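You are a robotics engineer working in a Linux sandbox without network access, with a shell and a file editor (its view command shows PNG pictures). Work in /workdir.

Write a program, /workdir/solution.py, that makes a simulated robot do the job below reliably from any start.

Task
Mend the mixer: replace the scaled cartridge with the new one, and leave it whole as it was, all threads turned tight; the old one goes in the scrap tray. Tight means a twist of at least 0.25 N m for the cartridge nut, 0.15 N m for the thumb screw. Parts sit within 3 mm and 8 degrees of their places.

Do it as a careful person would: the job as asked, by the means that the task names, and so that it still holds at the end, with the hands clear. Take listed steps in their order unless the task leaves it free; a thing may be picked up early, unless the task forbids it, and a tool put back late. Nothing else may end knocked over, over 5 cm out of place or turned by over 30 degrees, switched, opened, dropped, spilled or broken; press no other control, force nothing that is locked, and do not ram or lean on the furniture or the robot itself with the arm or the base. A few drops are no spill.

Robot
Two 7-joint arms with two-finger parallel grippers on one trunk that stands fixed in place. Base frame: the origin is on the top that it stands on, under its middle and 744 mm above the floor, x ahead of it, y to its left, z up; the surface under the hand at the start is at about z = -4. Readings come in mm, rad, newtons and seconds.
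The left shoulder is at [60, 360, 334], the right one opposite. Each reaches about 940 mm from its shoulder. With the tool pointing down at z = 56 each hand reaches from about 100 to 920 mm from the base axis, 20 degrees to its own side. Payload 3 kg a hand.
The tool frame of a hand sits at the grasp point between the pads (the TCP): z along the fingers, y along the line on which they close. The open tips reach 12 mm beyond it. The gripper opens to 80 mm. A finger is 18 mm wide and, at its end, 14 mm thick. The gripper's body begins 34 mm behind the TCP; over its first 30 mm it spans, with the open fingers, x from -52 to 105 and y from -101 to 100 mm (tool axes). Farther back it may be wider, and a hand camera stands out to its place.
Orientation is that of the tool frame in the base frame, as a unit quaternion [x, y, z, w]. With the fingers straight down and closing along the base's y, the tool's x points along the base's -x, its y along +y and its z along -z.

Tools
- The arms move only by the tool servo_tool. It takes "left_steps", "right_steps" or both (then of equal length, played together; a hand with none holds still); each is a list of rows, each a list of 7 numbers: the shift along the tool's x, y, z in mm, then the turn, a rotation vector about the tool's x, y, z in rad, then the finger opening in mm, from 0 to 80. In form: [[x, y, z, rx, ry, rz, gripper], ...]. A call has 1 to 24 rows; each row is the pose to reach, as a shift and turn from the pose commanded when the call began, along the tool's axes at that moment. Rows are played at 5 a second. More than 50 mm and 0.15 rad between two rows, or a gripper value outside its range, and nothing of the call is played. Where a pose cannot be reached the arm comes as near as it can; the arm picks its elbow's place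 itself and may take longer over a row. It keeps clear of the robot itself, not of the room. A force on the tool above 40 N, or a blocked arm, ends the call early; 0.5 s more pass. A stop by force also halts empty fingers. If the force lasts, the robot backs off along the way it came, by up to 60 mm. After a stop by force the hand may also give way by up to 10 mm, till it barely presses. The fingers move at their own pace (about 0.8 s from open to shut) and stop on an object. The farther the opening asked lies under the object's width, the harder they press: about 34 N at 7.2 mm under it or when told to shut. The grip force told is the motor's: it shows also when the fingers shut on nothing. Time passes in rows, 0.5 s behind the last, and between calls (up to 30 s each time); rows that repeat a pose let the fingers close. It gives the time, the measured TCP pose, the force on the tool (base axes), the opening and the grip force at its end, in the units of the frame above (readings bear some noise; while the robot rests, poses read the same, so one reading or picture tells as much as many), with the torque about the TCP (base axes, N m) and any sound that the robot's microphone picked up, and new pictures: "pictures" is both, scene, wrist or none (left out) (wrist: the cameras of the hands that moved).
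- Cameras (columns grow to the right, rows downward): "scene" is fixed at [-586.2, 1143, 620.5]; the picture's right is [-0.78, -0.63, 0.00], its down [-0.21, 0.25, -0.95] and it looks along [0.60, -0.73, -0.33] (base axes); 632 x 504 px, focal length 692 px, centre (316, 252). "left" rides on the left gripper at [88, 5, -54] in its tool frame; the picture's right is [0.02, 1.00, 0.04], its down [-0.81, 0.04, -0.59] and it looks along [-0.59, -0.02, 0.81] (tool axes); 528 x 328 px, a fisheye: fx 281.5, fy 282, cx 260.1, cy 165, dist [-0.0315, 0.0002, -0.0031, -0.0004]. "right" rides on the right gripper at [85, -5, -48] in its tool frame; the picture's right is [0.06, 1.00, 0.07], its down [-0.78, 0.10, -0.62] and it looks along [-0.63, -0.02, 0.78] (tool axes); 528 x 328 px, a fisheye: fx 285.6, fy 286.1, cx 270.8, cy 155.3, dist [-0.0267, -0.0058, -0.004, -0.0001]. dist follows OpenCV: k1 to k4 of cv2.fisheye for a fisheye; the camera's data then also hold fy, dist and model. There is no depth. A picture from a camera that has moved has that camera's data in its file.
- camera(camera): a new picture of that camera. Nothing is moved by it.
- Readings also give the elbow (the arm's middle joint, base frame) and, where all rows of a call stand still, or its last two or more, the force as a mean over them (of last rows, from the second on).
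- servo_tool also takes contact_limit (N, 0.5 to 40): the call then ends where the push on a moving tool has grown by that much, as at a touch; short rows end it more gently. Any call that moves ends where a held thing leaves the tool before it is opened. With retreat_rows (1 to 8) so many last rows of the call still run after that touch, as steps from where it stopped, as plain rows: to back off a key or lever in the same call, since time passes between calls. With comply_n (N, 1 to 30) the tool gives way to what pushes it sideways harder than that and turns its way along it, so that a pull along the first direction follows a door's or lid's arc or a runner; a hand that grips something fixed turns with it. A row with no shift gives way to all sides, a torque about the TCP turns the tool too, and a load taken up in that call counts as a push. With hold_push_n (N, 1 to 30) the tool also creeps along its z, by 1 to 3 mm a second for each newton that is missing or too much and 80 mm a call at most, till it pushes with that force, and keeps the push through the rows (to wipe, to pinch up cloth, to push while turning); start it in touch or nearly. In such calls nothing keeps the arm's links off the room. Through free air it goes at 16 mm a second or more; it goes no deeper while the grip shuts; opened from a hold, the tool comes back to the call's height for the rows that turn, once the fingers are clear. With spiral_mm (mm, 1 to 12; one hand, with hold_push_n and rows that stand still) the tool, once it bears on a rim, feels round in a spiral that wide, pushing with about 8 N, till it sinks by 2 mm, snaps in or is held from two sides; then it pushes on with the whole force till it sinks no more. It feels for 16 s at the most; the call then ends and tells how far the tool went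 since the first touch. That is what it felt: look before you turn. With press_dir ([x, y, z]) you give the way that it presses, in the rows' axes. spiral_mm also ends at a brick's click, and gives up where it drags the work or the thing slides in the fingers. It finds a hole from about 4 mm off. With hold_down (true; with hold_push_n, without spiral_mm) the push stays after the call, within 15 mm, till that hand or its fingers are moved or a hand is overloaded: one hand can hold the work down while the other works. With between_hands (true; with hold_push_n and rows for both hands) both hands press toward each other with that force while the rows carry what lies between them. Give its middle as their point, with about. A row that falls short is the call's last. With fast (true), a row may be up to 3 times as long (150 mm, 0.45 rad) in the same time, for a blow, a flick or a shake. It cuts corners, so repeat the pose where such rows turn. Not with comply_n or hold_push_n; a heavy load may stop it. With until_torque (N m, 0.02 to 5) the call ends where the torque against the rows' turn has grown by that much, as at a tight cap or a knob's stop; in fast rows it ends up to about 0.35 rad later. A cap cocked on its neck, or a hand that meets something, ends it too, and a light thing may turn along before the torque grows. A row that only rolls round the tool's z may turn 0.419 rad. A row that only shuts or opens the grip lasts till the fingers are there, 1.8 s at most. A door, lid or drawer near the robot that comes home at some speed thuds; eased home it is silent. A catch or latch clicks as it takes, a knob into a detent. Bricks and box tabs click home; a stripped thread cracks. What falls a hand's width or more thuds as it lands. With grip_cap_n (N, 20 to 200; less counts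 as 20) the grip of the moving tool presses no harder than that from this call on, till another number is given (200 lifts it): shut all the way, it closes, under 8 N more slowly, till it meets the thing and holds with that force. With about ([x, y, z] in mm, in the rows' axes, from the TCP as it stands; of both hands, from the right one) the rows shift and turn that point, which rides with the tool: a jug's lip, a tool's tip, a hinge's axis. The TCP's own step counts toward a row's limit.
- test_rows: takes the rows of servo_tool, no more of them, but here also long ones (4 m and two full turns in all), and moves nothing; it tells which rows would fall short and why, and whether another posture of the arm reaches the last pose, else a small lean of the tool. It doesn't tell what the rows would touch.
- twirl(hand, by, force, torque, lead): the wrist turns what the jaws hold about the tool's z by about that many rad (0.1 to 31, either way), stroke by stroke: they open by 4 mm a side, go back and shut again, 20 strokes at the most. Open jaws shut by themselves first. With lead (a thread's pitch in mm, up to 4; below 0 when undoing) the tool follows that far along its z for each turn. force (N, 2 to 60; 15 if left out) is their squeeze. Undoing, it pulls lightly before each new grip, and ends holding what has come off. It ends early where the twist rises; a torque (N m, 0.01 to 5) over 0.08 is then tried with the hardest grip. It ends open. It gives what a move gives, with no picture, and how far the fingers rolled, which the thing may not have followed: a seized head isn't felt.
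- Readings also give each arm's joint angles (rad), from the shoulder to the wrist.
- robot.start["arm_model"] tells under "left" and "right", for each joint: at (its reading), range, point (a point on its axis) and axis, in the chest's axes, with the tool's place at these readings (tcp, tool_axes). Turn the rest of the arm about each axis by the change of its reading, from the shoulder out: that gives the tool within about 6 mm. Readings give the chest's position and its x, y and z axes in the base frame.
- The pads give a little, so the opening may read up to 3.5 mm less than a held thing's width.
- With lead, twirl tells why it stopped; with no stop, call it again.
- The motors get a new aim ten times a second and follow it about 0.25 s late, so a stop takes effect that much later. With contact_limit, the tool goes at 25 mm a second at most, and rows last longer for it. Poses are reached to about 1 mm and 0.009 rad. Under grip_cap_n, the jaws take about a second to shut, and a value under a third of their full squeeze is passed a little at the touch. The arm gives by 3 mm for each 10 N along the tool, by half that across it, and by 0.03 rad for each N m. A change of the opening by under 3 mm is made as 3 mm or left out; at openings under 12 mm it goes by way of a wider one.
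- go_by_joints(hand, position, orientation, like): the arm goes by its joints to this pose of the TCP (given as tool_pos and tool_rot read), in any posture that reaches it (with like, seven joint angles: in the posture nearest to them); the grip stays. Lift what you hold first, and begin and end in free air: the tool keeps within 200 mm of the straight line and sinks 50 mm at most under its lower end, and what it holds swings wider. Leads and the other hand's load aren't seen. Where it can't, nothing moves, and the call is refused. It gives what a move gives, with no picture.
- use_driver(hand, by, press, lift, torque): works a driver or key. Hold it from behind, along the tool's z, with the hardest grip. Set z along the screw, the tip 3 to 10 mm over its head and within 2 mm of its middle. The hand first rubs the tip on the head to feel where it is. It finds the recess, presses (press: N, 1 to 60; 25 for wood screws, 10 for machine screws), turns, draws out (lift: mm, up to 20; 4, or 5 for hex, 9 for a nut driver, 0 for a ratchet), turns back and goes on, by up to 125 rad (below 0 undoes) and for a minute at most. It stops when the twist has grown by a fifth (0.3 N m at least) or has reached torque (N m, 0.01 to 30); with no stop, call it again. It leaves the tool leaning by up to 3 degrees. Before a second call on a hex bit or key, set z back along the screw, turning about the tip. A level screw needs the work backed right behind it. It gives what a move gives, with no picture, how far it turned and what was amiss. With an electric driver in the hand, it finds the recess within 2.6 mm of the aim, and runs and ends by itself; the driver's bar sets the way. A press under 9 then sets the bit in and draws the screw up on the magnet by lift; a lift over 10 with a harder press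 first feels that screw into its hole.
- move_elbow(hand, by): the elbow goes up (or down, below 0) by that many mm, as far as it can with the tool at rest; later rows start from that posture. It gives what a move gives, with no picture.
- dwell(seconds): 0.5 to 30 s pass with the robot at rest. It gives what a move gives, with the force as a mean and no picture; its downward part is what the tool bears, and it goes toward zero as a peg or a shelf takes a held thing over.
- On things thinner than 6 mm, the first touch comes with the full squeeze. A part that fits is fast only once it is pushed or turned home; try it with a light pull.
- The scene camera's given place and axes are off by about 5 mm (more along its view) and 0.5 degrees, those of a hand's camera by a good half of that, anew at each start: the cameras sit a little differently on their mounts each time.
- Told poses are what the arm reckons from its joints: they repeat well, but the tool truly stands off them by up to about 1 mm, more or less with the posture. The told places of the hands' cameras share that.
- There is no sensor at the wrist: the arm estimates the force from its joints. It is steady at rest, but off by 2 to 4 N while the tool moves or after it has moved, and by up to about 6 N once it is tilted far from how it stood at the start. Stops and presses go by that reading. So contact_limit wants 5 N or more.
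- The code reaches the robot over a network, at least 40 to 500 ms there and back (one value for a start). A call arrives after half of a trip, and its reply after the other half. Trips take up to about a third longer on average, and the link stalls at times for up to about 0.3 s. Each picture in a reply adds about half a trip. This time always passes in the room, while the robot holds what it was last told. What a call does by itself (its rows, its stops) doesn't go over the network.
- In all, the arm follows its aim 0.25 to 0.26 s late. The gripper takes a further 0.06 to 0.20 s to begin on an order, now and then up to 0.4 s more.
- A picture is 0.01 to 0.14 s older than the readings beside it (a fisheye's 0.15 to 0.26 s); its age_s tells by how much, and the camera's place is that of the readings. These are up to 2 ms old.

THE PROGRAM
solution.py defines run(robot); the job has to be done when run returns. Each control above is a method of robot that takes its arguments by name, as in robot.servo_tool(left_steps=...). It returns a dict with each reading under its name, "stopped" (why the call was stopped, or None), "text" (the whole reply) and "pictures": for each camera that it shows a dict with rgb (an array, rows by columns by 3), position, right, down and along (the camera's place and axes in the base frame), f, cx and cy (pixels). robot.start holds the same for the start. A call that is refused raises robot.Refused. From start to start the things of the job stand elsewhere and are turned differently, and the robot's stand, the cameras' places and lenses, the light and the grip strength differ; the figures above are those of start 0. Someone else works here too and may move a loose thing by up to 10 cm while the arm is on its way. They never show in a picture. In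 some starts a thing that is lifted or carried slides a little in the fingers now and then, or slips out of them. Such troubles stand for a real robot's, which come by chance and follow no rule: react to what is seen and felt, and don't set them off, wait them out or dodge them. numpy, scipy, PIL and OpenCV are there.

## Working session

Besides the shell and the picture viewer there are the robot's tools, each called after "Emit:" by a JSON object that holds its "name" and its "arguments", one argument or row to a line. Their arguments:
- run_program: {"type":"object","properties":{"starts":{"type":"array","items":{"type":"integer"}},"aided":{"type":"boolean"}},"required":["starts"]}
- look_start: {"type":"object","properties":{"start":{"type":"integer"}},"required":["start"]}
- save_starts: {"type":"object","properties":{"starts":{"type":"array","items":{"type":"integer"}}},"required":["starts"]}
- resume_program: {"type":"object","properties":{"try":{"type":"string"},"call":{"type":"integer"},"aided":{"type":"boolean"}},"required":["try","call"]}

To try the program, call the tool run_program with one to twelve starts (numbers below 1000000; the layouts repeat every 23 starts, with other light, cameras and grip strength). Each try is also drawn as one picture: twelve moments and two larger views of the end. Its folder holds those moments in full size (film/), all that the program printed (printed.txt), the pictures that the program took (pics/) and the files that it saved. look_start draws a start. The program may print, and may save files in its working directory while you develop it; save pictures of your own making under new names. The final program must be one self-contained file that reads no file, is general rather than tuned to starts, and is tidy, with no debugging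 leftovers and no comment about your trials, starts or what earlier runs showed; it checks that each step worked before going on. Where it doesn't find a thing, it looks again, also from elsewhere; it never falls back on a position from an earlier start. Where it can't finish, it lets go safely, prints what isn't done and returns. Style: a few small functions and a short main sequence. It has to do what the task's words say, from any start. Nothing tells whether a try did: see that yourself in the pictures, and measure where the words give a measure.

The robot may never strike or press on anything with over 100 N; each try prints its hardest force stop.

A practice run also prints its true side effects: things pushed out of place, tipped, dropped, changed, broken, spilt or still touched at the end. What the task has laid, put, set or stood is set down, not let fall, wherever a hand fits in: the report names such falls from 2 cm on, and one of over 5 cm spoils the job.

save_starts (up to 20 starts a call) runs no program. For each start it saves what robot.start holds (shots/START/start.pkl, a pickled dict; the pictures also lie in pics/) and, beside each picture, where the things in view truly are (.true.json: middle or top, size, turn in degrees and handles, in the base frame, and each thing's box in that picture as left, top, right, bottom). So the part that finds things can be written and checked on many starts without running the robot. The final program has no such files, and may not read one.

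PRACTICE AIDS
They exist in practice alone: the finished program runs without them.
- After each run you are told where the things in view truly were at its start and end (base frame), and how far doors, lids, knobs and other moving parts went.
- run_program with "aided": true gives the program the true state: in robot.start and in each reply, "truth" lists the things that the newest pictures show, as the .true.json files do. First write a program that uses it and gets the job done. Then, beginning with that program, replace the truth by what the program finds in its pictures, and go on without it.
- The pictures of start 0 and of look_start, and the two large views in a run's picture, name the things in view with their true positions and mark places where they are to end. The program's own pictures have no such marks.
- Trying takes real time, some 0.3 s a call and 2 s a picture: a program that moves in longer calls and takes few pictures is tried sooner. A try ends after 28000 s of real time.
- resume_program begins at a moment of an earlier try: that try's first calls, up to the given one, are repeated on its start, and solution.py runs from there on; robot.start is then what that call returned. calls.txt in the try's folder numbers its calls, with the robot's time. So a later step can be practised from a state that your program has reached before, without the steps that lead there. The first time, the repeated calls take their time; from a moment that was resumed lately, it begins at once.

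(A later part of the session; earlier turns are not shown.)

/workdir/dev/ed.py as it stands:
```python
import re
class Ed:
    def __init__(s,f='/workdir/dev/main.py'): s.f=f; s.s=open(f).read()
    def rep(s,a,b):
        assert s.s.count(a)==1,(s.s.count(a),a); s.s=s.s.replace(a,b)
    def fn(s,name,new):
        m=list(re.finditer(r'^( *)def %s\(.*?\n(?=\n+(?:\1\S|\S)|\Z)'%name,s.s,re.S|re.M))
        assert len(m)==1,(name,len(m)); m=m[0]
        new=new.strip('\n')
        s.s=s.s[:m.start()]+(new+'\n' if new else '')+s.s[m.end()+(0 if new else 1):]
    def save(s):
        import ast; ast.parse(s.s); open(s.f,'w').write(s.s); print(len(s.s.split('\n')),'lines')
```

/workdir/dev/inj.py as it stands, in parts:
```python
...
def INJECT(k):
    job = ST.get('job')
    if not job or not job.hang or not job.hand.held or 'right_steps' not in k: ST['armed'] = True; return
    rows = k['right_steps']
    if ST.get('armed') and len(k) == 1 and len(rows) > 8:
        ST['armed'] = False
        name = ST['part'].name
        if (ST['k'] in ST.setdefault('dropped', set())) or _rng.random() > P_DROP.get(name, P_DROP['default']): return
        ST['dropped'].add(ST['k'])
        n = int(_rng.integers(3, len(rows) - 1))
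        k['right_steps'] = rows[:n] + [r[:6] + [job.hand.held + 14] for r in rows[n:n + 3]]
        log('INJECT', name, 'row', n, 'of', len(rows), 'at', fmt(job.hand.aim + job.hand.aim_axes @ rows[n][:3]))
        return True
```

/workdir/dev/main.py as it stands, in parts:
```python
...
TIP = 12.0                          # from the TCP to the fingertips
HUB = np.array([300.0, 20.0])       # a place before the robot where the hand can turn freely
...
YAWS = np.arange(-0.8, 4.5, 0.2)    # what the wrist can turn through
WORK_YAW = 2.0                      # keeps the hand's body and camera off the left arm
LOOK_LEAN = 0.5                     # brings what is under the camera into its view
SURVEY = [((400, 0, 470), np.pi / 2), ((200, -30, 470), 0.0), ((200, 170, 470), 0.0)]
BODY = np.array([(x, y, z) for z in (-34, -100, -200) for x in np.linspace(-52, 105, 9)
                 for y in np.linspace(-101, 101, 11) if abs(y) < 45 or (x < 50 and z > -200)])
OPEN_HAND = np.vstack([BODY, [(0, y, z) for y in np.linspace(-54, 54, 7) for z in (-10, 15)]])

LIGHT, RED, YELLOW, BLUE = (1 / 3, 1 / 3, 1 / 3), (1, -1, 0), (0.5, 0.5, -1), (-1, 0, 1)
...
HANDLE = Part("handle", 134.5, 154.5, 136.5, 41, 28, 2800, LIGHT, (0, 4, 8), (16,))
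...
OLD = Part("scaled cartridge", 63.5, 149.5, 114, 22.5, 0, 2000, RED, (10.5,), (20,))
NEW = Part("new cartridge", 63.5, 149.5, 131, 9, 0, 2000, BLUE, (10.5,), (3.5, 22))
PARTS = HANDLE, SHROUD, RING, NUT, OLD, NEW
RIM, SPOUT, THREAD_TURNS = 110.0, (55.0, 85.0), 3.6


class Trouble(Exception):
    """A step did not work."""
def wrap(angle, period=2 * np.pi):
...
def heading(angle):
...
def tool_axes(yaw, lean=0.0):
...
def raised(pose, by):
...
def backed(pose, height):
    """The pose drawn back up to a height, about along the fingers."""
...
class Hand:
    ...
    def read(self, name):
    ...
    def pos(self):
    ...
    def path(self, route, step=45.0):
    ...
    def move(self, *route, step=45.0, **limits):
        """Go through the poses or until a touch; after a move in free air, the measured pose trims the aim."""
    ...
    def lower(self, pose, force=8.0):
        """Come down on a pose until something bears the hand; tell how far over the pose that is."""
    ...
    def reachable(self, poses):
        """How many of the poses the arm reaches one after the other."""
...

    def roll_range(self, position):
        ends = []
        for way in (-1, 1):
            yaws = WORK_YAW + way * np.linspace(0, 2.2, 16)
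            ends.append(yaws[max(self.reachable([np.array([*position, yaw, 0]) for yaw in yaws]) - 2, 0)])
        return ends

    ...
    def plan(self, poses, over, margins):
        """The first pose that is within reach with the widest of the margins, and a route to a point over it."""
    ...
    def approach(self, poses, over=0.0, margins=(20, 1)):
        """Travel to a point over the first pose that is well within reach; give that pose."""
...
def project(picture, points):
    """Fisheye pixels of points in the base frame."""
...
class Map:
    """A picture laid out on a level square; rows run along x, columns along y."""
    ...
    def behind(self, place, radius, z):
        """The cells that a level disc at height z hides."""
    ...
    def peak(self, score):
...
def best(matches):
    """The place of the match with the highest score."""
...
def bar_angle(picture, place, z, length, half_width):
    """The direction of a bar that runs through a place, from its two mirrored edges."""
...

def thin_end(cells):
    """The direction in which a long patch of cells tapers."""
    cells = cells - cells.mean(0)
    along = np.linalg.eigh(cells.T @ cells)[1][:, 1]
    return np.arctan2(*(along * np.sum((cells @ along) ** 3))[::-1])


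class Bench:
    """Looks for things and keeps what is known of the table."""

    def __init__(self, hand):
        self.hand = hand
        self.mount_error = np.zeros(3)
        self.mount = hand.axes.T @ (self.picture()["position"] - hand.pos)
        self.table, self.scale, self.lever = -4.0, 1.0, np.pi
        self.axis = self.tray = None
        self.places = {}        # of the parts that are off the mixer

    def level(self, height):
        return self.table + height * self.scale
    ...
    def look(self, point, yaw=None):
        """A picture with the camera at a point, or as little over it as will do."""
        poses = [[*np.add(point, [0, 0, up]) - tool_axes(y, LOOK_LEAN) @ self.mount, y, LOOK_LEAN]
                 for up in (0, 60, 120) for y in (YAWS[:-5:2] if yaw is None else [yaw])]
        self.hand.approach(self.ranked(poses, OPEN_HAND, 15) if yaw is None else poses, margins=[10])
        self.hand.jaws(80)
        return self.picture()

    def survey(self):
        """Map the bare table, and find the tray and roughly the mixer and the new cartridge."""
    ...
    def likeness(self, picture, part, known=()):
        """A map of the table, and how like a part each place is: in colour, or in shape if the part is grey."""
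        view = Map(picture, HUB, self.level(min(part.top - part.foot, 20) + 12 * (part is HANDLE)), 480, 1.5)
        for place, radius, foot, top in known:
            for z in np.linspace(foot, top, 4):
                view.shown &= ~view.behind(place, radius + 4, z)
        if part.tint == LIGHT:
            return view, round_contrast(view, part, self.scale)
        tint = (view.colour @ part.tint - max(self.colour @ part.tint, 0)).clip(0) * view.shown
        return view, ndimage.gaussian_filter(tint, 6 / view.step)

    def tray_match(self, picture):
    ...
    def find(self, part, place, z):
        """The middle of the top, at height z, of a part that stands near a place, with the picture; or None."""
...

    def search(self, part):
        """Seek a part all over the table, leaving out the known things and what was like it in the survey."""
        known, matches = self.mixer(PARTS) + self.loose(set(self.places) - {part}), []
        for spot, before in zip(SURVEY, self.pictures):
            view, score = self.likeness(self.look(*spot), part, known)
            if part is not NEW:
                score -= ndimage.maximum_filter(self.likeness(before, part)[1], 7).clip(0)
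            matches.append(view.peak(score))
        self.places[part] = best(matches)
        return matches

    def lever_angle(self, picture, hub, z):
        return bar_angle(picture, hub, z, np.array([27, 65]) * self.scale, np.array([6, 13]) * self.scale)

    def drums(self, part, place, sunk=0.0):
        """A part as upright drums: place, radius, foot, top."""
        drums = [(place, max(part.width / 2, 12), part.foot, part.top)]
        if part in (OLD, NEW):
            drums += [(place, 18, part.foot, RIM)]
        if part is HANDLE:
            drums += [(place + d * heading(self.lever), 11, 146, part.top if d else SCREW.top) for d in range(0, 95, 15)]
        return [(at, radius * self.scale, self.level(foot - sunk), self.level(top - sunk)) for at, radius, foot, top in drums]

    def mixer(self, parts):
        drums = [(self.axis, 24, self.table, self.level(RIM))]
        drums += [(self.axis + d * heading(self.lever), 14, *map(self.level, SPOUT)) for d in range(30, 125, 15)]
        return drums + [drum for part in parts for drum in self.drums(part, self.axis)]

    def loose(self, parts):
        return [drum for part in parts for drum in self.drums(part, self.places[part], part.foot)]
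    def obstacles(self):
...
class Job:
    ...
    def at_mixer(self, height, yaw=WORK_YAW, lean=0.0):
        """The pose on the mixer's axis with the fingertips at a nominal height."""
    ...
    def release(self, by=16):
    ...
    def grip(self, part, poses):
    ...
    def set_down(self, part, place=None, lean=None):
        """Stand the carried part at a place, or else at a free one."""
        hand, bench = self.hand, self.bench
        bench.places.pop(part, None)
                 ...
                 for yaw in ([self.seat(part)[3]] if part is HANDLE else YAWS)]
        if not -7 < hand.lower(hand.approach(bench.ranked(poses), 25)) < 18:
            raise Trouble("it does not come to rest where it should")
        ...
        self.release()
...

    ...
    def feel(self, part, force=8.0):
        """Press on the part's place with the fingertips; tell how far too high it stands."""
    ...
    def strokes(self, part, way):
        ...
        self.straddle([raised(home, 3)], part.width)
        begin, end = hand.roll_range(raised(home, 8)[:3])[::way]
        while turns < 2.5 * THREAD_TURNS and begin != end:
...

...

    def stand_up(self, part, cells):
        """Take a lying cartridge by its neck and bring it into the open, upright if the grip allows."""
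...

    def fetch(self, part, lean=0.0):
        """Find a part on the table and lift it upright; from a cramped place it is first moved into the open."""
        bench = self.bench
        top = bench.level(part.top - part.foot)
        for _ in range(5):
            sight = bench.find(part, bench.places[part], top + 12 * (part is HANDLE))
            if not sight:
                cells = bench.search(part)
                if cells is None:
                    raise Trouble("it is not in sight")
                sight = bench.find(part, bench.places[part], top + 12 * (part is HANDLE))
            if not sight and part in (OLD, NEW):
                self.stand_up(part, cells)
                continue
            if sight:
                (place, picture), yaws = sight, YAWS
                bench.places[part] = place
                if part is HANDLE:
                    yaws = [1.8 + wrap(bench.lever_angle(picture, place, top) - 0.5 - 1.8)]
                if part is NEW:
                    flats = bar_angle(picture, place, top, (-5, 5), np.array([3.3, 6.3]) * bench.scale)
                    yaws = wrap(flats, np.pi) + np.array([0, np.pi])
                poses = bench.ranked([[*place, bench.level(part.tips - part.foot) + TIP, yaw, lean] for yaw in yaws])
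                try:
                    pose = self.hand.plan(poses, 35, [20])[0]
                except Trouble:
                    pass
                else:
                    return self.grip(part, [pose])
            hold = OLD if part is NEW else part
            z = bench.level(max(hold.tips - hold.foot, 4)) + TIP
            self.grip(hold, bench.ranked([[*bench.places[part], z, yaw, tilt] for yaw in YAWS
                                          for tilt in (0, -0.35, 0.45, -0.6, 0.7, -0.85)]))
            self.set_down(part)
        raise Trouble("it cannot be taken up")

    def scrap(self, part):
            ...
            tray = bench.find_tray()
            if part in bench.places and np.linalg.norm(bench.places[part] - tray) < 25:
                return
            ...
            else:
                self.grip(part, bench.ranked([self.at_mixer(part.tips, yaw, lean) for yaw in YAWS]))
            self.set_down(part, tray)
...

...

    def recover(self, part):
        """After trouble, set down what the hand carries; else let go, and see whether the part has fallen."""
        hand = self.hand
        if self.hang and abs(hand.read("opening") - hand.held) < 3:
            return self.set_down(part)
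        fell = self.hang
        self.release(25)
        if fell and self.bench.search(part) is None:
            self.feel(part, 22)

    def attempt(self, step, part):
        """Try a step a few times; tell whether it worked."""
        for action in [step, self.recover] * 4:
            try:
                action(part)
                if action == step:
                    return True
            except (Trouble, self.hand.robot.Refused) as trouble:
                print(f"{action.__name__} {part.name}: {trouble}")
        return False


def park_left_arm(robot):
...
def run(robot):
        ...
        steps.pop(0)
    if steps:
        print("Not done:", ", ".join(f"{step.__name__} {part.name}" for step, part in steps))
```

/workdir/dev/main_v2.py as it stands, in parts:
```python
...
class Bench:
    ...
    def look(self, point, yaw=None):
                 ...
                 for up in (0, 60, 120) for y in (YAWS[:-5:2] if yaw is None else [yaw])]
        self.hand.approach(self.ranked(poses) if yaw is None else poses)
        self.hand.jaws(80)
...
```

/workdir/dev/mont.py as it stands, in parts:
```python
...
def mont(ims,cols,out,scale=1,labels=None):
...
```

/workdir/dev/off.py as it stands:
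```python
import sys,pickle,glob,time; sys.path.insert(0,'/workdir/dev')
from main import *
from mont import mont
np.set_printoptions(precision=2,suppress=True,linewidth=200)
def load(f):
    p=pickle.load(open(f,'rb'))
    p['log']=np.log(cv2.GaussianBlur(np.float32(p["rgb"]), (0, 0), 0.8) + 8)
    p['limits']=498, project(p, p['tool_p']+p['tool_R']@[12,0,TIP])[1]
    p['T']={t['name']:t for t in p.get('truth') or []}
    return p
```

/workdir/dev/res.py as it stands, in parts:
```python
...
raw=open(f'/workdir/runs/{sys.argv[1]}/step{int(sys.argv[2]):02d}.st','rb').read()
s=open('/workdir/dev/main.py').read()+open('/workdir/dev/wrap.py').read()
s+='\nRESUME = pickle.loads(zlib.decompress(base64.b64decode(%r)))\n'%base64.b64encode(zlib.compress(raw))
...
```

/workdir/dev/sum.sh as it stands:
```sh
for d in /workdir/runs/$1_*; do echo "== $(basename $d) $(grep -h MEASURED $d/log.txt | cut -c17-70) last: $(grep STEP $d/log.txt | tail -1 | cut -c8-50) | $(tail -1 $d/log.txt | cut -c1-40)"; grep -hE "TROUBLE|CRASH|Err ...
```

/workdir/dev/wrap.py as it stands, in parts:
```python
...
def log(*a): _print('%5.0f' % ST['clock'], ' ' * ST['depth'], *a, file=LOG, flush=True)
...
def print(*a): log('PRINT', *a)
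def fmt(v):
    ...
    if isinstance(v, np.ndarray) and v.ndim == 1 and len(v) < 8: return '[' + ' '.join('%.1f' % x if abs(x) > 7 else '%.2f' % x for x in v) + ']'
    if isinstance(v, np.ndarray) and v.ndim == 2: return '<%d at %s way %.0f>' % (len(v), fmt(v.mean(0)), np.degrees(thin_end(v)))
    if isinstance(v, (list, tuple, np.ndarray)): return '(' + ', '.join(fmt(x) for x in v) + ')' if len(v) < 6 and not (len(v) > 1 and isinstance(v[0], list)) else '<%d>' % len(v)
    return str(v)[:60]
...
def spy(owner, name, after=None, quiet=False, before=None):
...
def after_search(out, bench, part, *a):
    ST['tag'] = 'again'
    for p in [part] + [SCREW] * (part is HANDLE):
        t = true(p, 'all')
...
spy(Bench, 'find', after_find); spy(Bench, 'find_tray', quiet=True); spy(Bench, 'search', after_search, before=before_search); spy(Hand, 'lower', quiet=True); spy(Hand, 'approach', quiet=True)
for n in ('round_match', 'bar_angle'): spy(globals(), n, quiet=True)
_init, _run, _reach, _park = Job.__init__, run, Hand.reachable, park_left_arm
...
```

```bash
cd /workdir && cat > /tmp/e.py <<'EOF'
import sys; sys.path.insert(0,'/workdir/dev')
from ed import Ed
e=Ed()
e.rep("view.behind(place, radius + 4, z)","view.behind(place, radius + 8, z)")
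e.rep('''SURVEY = [((400, 0, 470), np.pi / 2), ((200, -30, 470), 0.0), ((200, 170, 470), 0.0)]
''','''SURVEY = [((400, 170, 470), 2.8), ((400, 0, 470), np.pi / 2), ((200, -30, 470), 0.0), ((200, 170, 470), 0.0)]
''')
e.rep('''OPEN_HAND = np.vstack([BODY, [(0, y, z) for y in np.linspace(-54, 54, 7) for z in (-10, 15)]])
''','''FINGER = np.array([(x, y, z) for x in (-9, 0, 9) for y, z in ((0, TIP), (14, TIP), (16, -8), (35, -28))])
''')
e.fn('search','''
    def search(self, part):
        """Seek a part all over the table, leaving out the known things and what was like it in the survey."""
        known, matches = self.mixer(PARTS) + self.loose(set(self.places) - {part}), []
        for spot, before in zip(SURVEY, self.pictures):
            view, score = self.likeness(self.look(*spot), part, known)
            if part is not NEW:
                score -= ndimage.maximum_filter(self.likeness(before, part)[1], 7).clip(0)
            matches.append(view.peak(score))
        if max(score for score, _ in matches) < 0.1:
            raise Trouble("it is not in sight")
        self.places[part] = best(matches)

    def find_lying(self, part):
        """Find the neck of a cartridge that lies on its side; give the direction of its stem."""
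        place = self.places[part]
        view = Map(self.look((*place, self.table + 230)), place, self.level(17), 90, 1)
        tint = (view.colour @ part.tint - max(self.colour @ part.tint, 0)).clip(0, 0.3) * view.shown
        grid, matches = np.mgrid[-70:71, -70:71].transpose(1, 2, 0) / self.scale, []
        for way in np.radians(np.arange(0, 360, 4)):
            along, across = grid @ heading(way), abs(grid @ heading(way + np.pi / 2))
            shape = (along > -55) & (along < 9) & (across < np.where(along < -13, 17, 11.5))
            border = ndimage.binary_dilation(shape, iterations=9) & ~shape & (along < 9)
            score, neck = view.peak(cv2.filter2D(tint, -1, shape / shape.sum() - border / border.sum(),
                                                 borderType=cv2.BORDER_CONSTANT))
            matches.append((score, (neck, way)))
        self.places[part], way = best(matches)
        return way
''')
e.fn('thin_end','')
e.s=e.s.replace("\n\n\n\nclass Bench","\n\n\nclass Bench")
e.rep("self.ranked(poses, OPEN_HAND, 15)","self.ranked(poses, 80, 15)")
e.fn('ranked','''
    def ranked(self, poses, opening, room=3):
        """The poses at which the hand has room round what it takes, the roomiest and easiest first."""
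        (places, radii, _, tops), costs = map(np.array, zip(*self.obstacles())), []
        shape = np.vstack([BODY, *((FINGER + [0, opening / 2, 0]) * [1, side, 1] for side in (-1, 1))])
        for pose in np.array(poses, float):
            axes = tool_axes(*pose[3:])
            hand = pose[:3] + shape @ axes.T
            gaps = np.maximum(np.linalg.norm(hand[:, None, :2] - places, axis=-1) - radii, hand[:, 2:] - tops)
            gaps[len(BODY):, np.linalg.norm(places - pose[:2], axis=-1) < radii - 4 * room + 2] = np.inf
            gap = min(gaps.min(), hand[:len(BODY), 2].min() - self.table, 3 * room)
            cells = np.int32((hand[:, :2] - self.floor.xy[0, 0]) / self.floor.step).clip(0, len(self.bare) - 1)
            clutter = np.mean(~self.bare[tuple(cells.T)] & (hand[:, 2] < 300) & (hand[:, 0] > self.axis[0] + 100))
            wrist = np.linalg.norm(pose[:2] - 250 * axes[:2, 2] - HUB)
            strain = 0.1 * abs(pose[3] - WORK_YAW) + abs(pose[4]) + (wrist + pose[2]) / 300
            costs.append(room / gap + 6 * clutter + strain if gap > room else np.inf)
        return [poses[k] for k in np.argsort(costs) if costs[k] < np.inf]
''')
e.save()
EOF
python3 /tmp/e.py; cd dev; cat > tl.py <<'EOF'
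from off import *
import os
ims=[]
for d in sorted(glob.glob('/workdir/runs/0[2-9]*')):
    sts=sorted(glob.glob(d+'/step*.st'))
    if len(sts)<3: continue
    s=pickle.load(open(sts[-1],'rb')); k=0
    for f in sorted(glob.glob(d+'/p*again*.pkl')+glob.glob(d+'/p*_new.pkl')+glob.glob(d+'/p*scaled.pkl')):
        p=load(f)
        for part in (OLD,NEW):
            t=p['T'].get(part.name)
            if not t or t['tilt']<60 or np.linalg.norm(p['position'][:2]-t['centre'][:2])>50 or k>=2: continue
            k+=1
            b=Bench.__new__(Bench); b.__dict__.update(s['bench']); b.places={part:np.array(p['position'][:2])}; b.look=lambda *a:p
            t0=time.time(); way=b.find_lying(part); n=b.places[part]; dd=n-t['centre'][:2]
            print(f[14:], 'way %.0f'%np.degrees(way), t['yaw'], 'along %.1f across %.1f'%(dd@heading(way)/b.scale, dd@heading(way+np.pi/2)), t['foot_top_z'], '%.1fs'%(time.time()-t0))
            im=p['rgb'].copy(); a,c=[tuple(project(p,np.array([*n+q*heading(way),b.level(17)])).astype(int)) for q in (0,-55)]
            cv2.line(im,a,c,(255,255,0),1); cv2.circle(im,a,3,(255,255,0)); ims.append(im[30:230,150:380])
mont(ims,4,'/workdir/dev/m.png',1.6)
EOF
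python3 tl.py
```

```text
754 lines
043_start121/p027_again.pkl way 348 80.0 along 10.7 across 1.6 [-8.0, 34.0] 0.2s
043_start121/p028_again.pkl way 348 80.0 along 10.9 across 0.8 [-8.0, 34.0] 0.2s
043_start122/p034_again.pkl way 292 -158.0 along 4.2 across 1.4 [-10.0, 36.0] 0.2s
043_start122/p035_again.pkl way 292 -158.0 along 3.6 across 1.7 [-10.0, 36.0] 0.2s
043_start128/p039_again.pkl way 60 150.0 along 14.2 across 1.3 [-10.0, 36.0] 0.2s
043_start128/p040_again.pkl way 60 150.0 along 14.5 across 0.6 [-10.0, 36.0] 0.2s
043_start130/p038_again.pkl way 52 141.0 along 8.1 across 0.7 [-16.0, 36.0] 0.2s
043_start130/p039_again.pkl way 52 141.0 along 7.9 across 0.7 [-16.0, 36.0] 0.2s
```

View /workdir/dev/m.png

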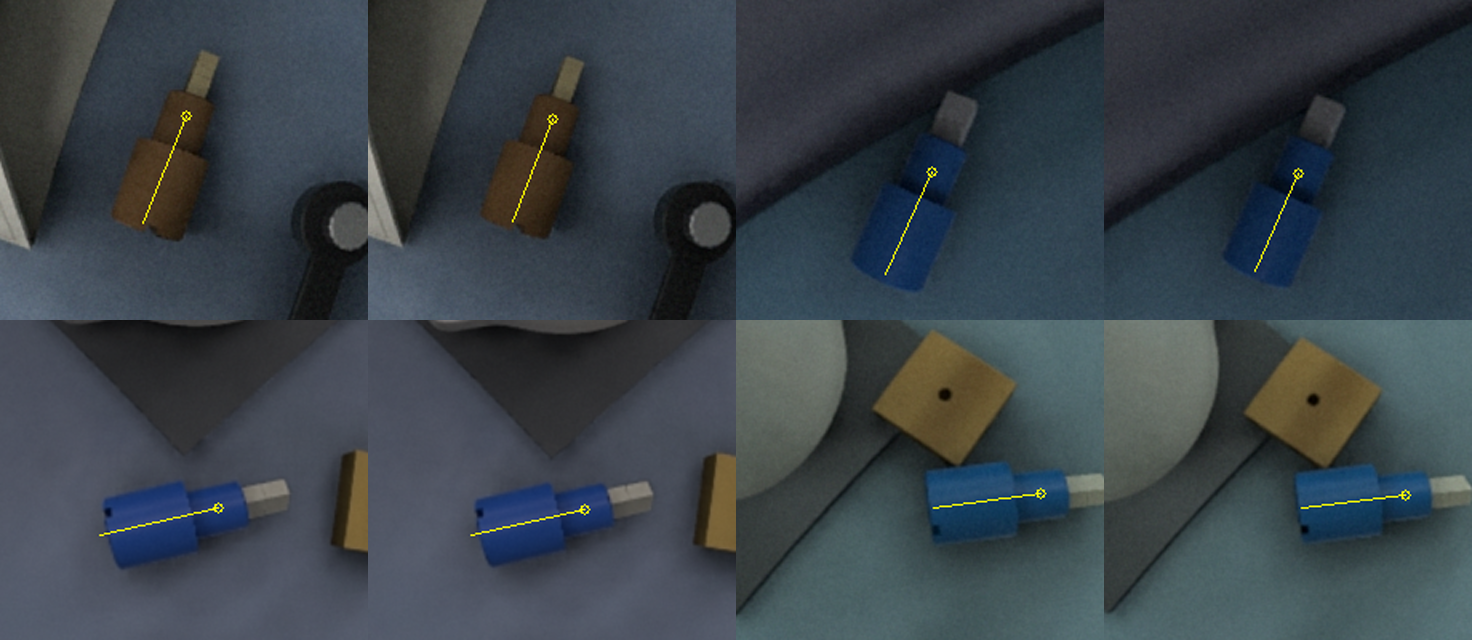

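```bash
cd /workdir && cat > /tmp/e.py <<'EOF'
import sys; sys.path.insert(0,'/workdir/dev')
from ed import Ed
e=Ed()
e.rep('''        tint = (view.colour @ part.tint - max(self.colour @ part.tint, 0)).clip(0) * view.shown
        return view, ndimage.gaussian_filter(tint, 6 / view.step)
''','''        return view, ndimage.gaussian_filter(self.tint(view, part), 6 / view.step)

    def tint(self, view, part):
        return (view.colour @ part.tint - max(self.colour @ part.tint, 0)).clip(0, 1) * view.shown
''')
e.fn('find_lying','''
    def find_lying(self, part):
        """Find the neck of a cartridge that lies on its side; give the direction of its stem."""
        place = self.places[part]
        view = Map(self.look((*place, self.table + 230)), place, self.level(17), 90, 1)
        grid, matches = np.mgrid[-75:76, -75:76].transpose(1, 2, 0) / self.scale, []
        for way in np.radians(np.arange(0, 360, 3)):
            along, across = grid @ heading(way) + NECK, abs(grid @ heading(way + np.pi / 2))
            shape = (along > 0) & (along < 65) & (across < np.where(along < 39, 17, 11.5))
            border = ndimage.binary_dilation(shape, iterations=7) & ~shape & (along < 65)
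            score, neck = view.peak(cv2.filter2D(self.tint(view, part), -1, shape / shape.sum() - border / border.sum()))
            matches.append((score, (neck, way)))
        self.places[part], way = best(matches)
        return way
''')
e.rep("RIM, SPOUT, THREAD_TURNS = 110.0, (55.0, 85.0), 3.6\n","RIM, SPOUT, THREAD_TURNS = 110.0, (55.0, 85.0), 3.6\nNECK = 57.0             # from a cartridge's foot to where it is taken when it lies\n")
e.rep("gaps[len(BODY):, np.linalg.norm(places - pose[:2], axis=-1) < radii - 4 * room + 2] = np.inf",
      "if opening < 80:\n                gaps[:, np.linalg.norm(places - pose[:2], axis=-1) < radii - 10] = np.inf")
e.save()
EOF
python3 /tmp/e.py; cd dev; python3 tl.py
```

```text
756 lines
043_start121/p027_again.pkl way 348 80.0 along 12.7 across 1.0 [-8.0, 34.0] 0.3s
043_start121/p028_again.pkl way 348 80.0 along 12.8 across 1.2 [-8.0, 34.0] 0.3s
043_start122/p034_again.pkl way 291 -158.0 along 7.1 across 1.4 [-10.0, 36.0] 0.3s
043_start122/p035_again.pkl way 291 -158.0 along 7.4 across 1.2 [-10.0, 36.0] 0.3s
043_start128/p039_again.pkl way 60 150.0 along 18.0 across 1.1 [-10.0, 36.0] 0.3s
043_start128/p040_again.pkl way 60 150.0 along 17.8 across 1.2 [-10.0, 36.0] 0.3s
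043_start130/p038_again.pkl way 51 141.0 along 10.8 across 0.6 [-16.0, 36.0] 0.3s
043_start130/p039_again.pkl way 51 141.0 along 10.6 across 0.5 [-16.0, 36.0] 0.3s
```

```bash
cd /workdir && cat > /tmp/e.py <<'EOF'
import sys; sys.path.insert(0,'/workdir/dev')
from ed import Ed
e=Ed()
e.rep("self.ranked(poses, 80, 15)","self.ranked(poses)")
e.fn('ranked','''
    def ranked(self, poses, width=0.0):
        """The poses at which the hand has room, wide open or round a part of that width; the best first."""
        (places, radii, _, tops), costs = map(np.array, zip(*self.obstacles())), []
        opening, room = (width * self.scale + 20, 3) if width else (80, 15)
        shape = np.vstack([BODY, *((FINGER + [0, opening / 2, 0]) * [1, side, 1] for side in (-1, 1))])
        for pose in np.array(poses, float):
            axes = tool_axes(*pose[3:])
            hand, apart = pose[:3] + shape @ axes.T, np.linalg.norm(places - pose[:2], axis=-1)
            gaps = np.maximum(np.linalg.norm(hand[:, None, :2] - places, axis=-1) - radii, hand[:, 2:] - tops)
            if width:       # the part itself is not in the way, and the fingers may go into the tray
                gaps[:, apart < 1] = gaps[len(BODY):, apart < radii - 20] = np.inf
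            gap = min(gaps.min(), hand[:len(BODY), 2].min() - self.table, 3 * room)
            cells = np.int32((hand[:, :2] - self.floor.xy[0, 0]) / self.floor.step).clip(0, len(self.bare) - 1)
            clutter = np.mean(~self.bare[tuple(cells.T)] & (hand[:, 2] < 300) & (hand[:, 0] > self.axis[0] + 100))
            wrist = np.linalg.norm(pose[:2] - 250 * axes[:2, 2] - HUB)
            strain = 0.1 * abs(pose[3] - WORK_YAW) + abs(pose[4]) + (wrist + pose[2]) / 300
            costs.append(room / gap + 8 * clutter + strain if gap > room else np.inf)
        return [poses[k] for k in np.argsort(costs) if costs[k] < np.inf]
''')
e.fn('roll_range','''
    def roll_range(self, pose):
        """The lowest and the highest yaw that the hand reaches at a pose and a little over and under it."""
        ends = []
        for way in (-1, 1):
            yaws = WORK_YAW + way * np.linspace(0, 2.2, 16)
            count = min(self.reachable([np.array([*raised(pose, by)[:3], yaw, 0]) for yaw in yaws]) for by in (-4, 9))
            ends.append(yaws[max(count - 2, 0)])
        return ends
''')
e.rep("hand.roll_range(raised(home, 8)[:3])","hand.roll_range(home)")
e.rep("hand.approach(bench.ranked(poses), 25)","hand.approach(bench.ranked(poses, part.width), 25)")
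e.fn('stand_up','''
    def stand_up(self, part):
        """Take a lying cartridge by its neck and bring it into the open, upright if the grip allows."""
        bench, way = self.bench, self.bench.find_lying(part)
        poses = [[*bench.places[part], bench.level(19), WORK_YAW + wrap(way + about - WORK_YAW), lean] for about, lean in
                 ((0, 0.8), (np.pi, -0.42), (0, 0), (np.pi, 0), (0, 0.45), (np.pi, 0.45), (0, -0.4), (np.pi, 0.8))]
        self.grip(OLD, bench.ranked(poses[:2], OLD.width) + bench.ranked(poses[2:], OLD.width))
        lean = self.hand.pose[4] - np.pi / 2 * np.cos(self.hand.pose[3] - way)
        self.hang, lean = (NECK * bench.scale, lean) if -0.85 < lean < 1.25 else (19 * bench.scale, None)
        self.set_down(part, lean=lean)
''')
e.fn('fetch','''
    def fetch(self, part, lean=0.0):
        """Find a part on the table and lift it upright; from a cramped place it is first moved into the open."""
        bench = self.bench
        top = bench.level(part.top - part.foot)
        for _ in range(5):
            sight = bench.find(part, bench.places[part], top + 12 * (part is HANDLE))
            if not sight:
                bench.search(part)
                sight = bench.find(part, bench.places[part], top + 12 * (part is HANDLE))
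            if not sight and part in (OLD, NEW):
                self.stand_up(part)
                continue
            if sight:
                (place, picture), yaws = sight, YAWS
                bench.places[part] = place
                if part is HANDLE:
                    yaws = [1.8 + wrap(bench.lever_angle(picture, place, top) - 0.5 - 1.8)]
                if part is NEW:
                    flats = bar_angle(picture, place, top, (-5, 5), np.array([3.3, 6.3]) * bench.scale)
                    yaws = wrap(flats, np.pi) + np.array([0, np.pi])
                poses = [[*place, bench.level(part.tips - part.foot) + TIP, yaw, lean] for yaw in yaws]
                try:
                    pose = self.hand.plan(bench.ranked(poses, part.width), 35, [20])[0]
                except Trouble:
                    pass
                else:
                    return self.grip(part, [pose])
            hold = OLD if part is NEW else part
            z = bench.level(max(hold.tips - hold.foot, 4)) + TIP
            self.grip(hold, bench.ranked([[*bench.places[part], z, yaw, tilt] for yaw in YAWS
                                          for tilt in (0, -0.35, 0.45, -0.6, 0.7, -0.85)], hold.width))
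            self.set_down(part)
        raise Trouble("it cannot be taken up")
''')
e.rep("bench.ranked([self.at_mixer(part.tips, yaw, lean) for yaw in YAWS])","bench.ranked([self.at_mixer(part.tips, yaw, lean) for yaw in YAWS], part.width)")
e.rep("- tray) < 25:","- tray) < 10:")
e.fn('recover','''
    def recover(self, part):
        """After trouble, set down what the hand carries; else let go, and find out where a lost part went."""
        hand, places = self.hand, self.bench.places
        if self.hang and abs(hand.read("opening") - hand.held) < 3:
            return self.set_down(part)
        fell, place = self.hang, hand.pos[:2]
        self.release(25)
        if fell:
            places.pop(part, None)
            if self.feel(part, 22) < -2.5:
                places[part] = place
                self.bench.search(part)

    def withdraw(self, part):
        """Put down whatever the hand still holds, and lift it clear."""
        hand = self.hand
        if self.hang:
            hand.lower(raised(hand.pose, self.bench.table + self.hang - hand.pose[2]))
        self.release(25)
        hand.move(backed(hand.pose, hand.travel - 22))
''')
e.rep('''    if steps:
        print("Not done:", ", ".join(f"{step.__name__} {part.name}" for step, part in steps))
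''','''    if steps:
        job.attempt(job.withdraw, steps[0][1])
        print("Not done:", ", ".join(f"{step.__name__} {part.name}" for step, part in steps))
''')
e.save()
w=Ed('/workdir/dev/wrap.py')
w.rep("    if isinstance(v, np.ndarray) and v.ndim == 2: return '<%d at %s way %.0f>' % (len(v), fmt(v.mean(0)), np.degrees(thin_end(v)))\n","")
w.rep("for n in ('round_match', 'bar_angle'):","spy(Bench, 'find_lying', quiet=True)\nfor n in ('bar_angle',):")
w.rep("    ST['tag'] = 'again'\n","    ST['tag'] = 'again'; log('  FELL found', fmt(bench.places[part]))\n")
w.save()
EOF
python3 /tmp/e.py; sed -i 's/^P_DROP = .*/P_DROP = {"default": 0.08, "scaled cartridge": 0.5, "new cartridge": 0.4}/; s/n = int(_rng.integers(3, len(rows) - 1))/n = int(_rng.integers(min(12, len(rows) - 3) if "cartridge" == name.split()[-1] else 3, len(rows) - 1))/' dev/inj.py; cat dev/main.py dev/wrap.py dev/inj.py > solution.py; sed -i 's/|leant|ELBOW//' dev/sum.sh; sed -i 's/log.txt | cut -c1-${W/log.txt | grep -v "approach the held thing" | cut -c1-${W/' dev/sum.sh
```

```text
767 lines
128 lines
```

Emit:
{"name": "run_program", "arguments": {
  "starts": [131],
  "aided": true
}}

```text
start 131: the program ran to its end; ended at 657 s after 419 calls; force stops 0; side effects: mt old was dropped, not set down; picture: runs/044_start131/film.png
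truly, at the start (base frame, mm): new cartridge middle [96.0, 155.0, 37.0], turned 40.0 degrees; mixer handle middle [142.0, 102.0, 146.0], turned -104.0 degrees; tap shroud middle [177.0, 93.0, 122.0], turned -104.0 degrees; thumb screw middle [177.0, 93.0, 159.0], turned -84.0 degrees; scrap top [126.0, -152.0, -5.0], turned -124.0 degrees; leaflet middle [524.0, 403.0, 121.0], turned -108.0 degrees
truly, at the end (base frame, mm): new cartridge middle [96.0, 155.0, 37.0], turned 40.0 degrees; limiter ring middle [297.0, -128.0, -4.0], turned -104.0 degrees; mixer handle middle [343.0, 73.0, 2.0], turned -105.0 degrees; cartridge nut middle [453.0, -4.0, 1.0], turned -6.0 degrees; tap shroud middle [353.0, -35.0, 4.0], turned -104.0 degrees; thumb screw middle [378.0, 64.0, 11.0], turned 14.0 degrees; scaled cartridge middle [133.0, -204.0, 23.0], turned 125.0 degrees; scrap top [127.0, -156.0, -5.0], turned -126.0 degrees; scrap tray middle [127.0, -156.0, 5.0], turned -126.0 degrees
```

```bash
cd /workdir; N=20 W=170 bash dev/sum.sh 044
```

```text
== 044_start131 [176.8 92.9] table -8.8 scale 1.078 lever -104.5 mount last: STEP 9 withdraw scaled cartridge call 416 |   657  END
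  397     INJECT scaled cartridge row 19 of 24 at [182.8 -6.28 198.7]
  446     FELL found [154.5 -170.5]
  446     TRUE FELL scaled cartridge [133.0, -204.0, 23.0] yaw 125.0 tilt 77 [-13.0, 59.0]
  491      FELL found [156.0 -172.0]
  491      TRUE FELL scaled cartridge [133.0, -204.0, 23.0] yaw 125.0 tilt 77 [-13.0, 59.0]
  513        TROUBLE in approach no way to reach it [178.5 -123.6 133.1 1.20 0.50] open 44.0 call 296 
  557      FELL found [156.0 -170.5]
  557      TRUE FELL scaled cartridge [133.0, -204.0, 23.0] yaw 125.0 tilt 77 [-13.0, 59.0]
  579        TROUBLE in approach no way to reach it [178.5 -122.1 133.1 1.20 0.50] open 44.0 call 346 
  623      FELL found [154.5 -172.0]
  623      TRUE FELL scaled cartridge [133.0, -204.0, 23.0] yaw 125.0 tilt 77 [-13.0, 59.0]
  645        TROUBLE in approach no way to reach it [194.1 -136.1 133.1 0.80 0.50] open 44.0 call 414  row 7, 8, 9, 10, 11, 12, 13, 14, 15, 16, 17, 18, 19, 20 (row 7: joi
  657  PRINT Not done: scrap scaled cartridge, refit new cartridge, refit cartridge nut, tighten cartridge nut, refit limiter ring, refit shroud, refit handle, tighten th
```

```bash
cd /workdir && cat > /tmp/e.py <<'EOF'
import sys; sys.path.insert(0,'/workdir/dev')
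from ed import Ed
e=Ed()
e.rep("from dataclasses import dataclass","from dataclasses import dataclass, replace")
e.fn('stand_up','''
    def stand_up(self, part):
        """Stand a lying cartridge up by its neck; where that cannot be done, lay it in the open."""
        bench, way = self.bench, self.bench.find_lying(part)

        def grips(width, *ways):
            return bench.ranked([[*bench.places[part], bench.level(19), WORK_YAW + wrap(way + about - WORK_YAW), lean]
                                 for about, lean in ways], width)

        if self.hand.plan(poses := grips(OLD.width, (0, 0.8), (np.pi, -0.42)), 35, [20]):
            self.grip(OLD, poses)
            self.hang = NECK * bench.scale
            return self.set_down(part, lean=self.hand.pose[4] - np.pi / 2 * np.cos(self.hand.pose[3] - way))
        bench.places[part] = bench.places[part] - (NECK - 22) * bench.scale * heading(way)
        self.grip(BARREL, grips(BARREL.width, *((about, lean) for about in (0, np.pi) for lean in LEANS)))
        self.set_down(part)
''')
e.rep("PARTS = HANDLE,",'BARREL = replace(OLD, tips=70.5, width=34.5)     # a cartridge\'s body, taken as it lies\nPARTS = HANDLE,')
e.rep("WORK_YAW = 2.0  ","LEANS = 0, -0.35, 0.45, -0.6, 0.7, -0.85\nWORK_YAW = 2.0  ")
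e.rep('''        raise Trouble("no way to reach it")

''','''        return None

''')
e.rep('''        pose, route = self.plan(poses, over, margins)
''','''        pose, route = self.plan(poses, over, margins) or (None, None)
        if not route:
            raise Trouble("no way to reach it")
''')
e.rep('''                poses = [[*place, bench.level(part.tips - part.foot) + TIP, yaw, lean] for yaw in yaws]
                try:
                    pose = self.hand.plan(bench.ranked(poses, part.width), 35, [20])[0]
                except Trouble:
                    pass
                else:
                    return self.grip(part, [pose])
''','''                poses = [[*place, bench.level(part.tips - part.foot) + TIP, yaw, lean] for yaw in yaws]
                if plan := self.hand.plan(bench.ranked(poses, part.width), 35, [20]):
                    return self.grip(part, plan[:1])
''')
e.rep('''            self.grip(hold, bench.ranked([[*bench.places[part], z, yaw, tilt] for yaw in YAWS
                                          for tilt in (0, -0.35, 0.45, -0.6, 0.7, -0.85)], hold.width))
''','''            poses = [[*bench.places[part], z, yaw, tilt] for yaw in YAWS for tilt in LEANS]
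            self.grip(hold, bench.ranked(poses, hold.width))
''')
e.rep('''    while steps and job.attempt(*steps[0]):
        steps.pop(0)
''','''    while steps and (job.attempt(*steps[0]) or (steps[0] in steps[1:] and OLD in job.bench.places)):
        steps.pop(0)
''')
e.save()
EOF
python3 /tmp/e.py;  cat dev/main.py dev/wrap.py dev/inj.py > solution.py
```

```text
773 lines
```

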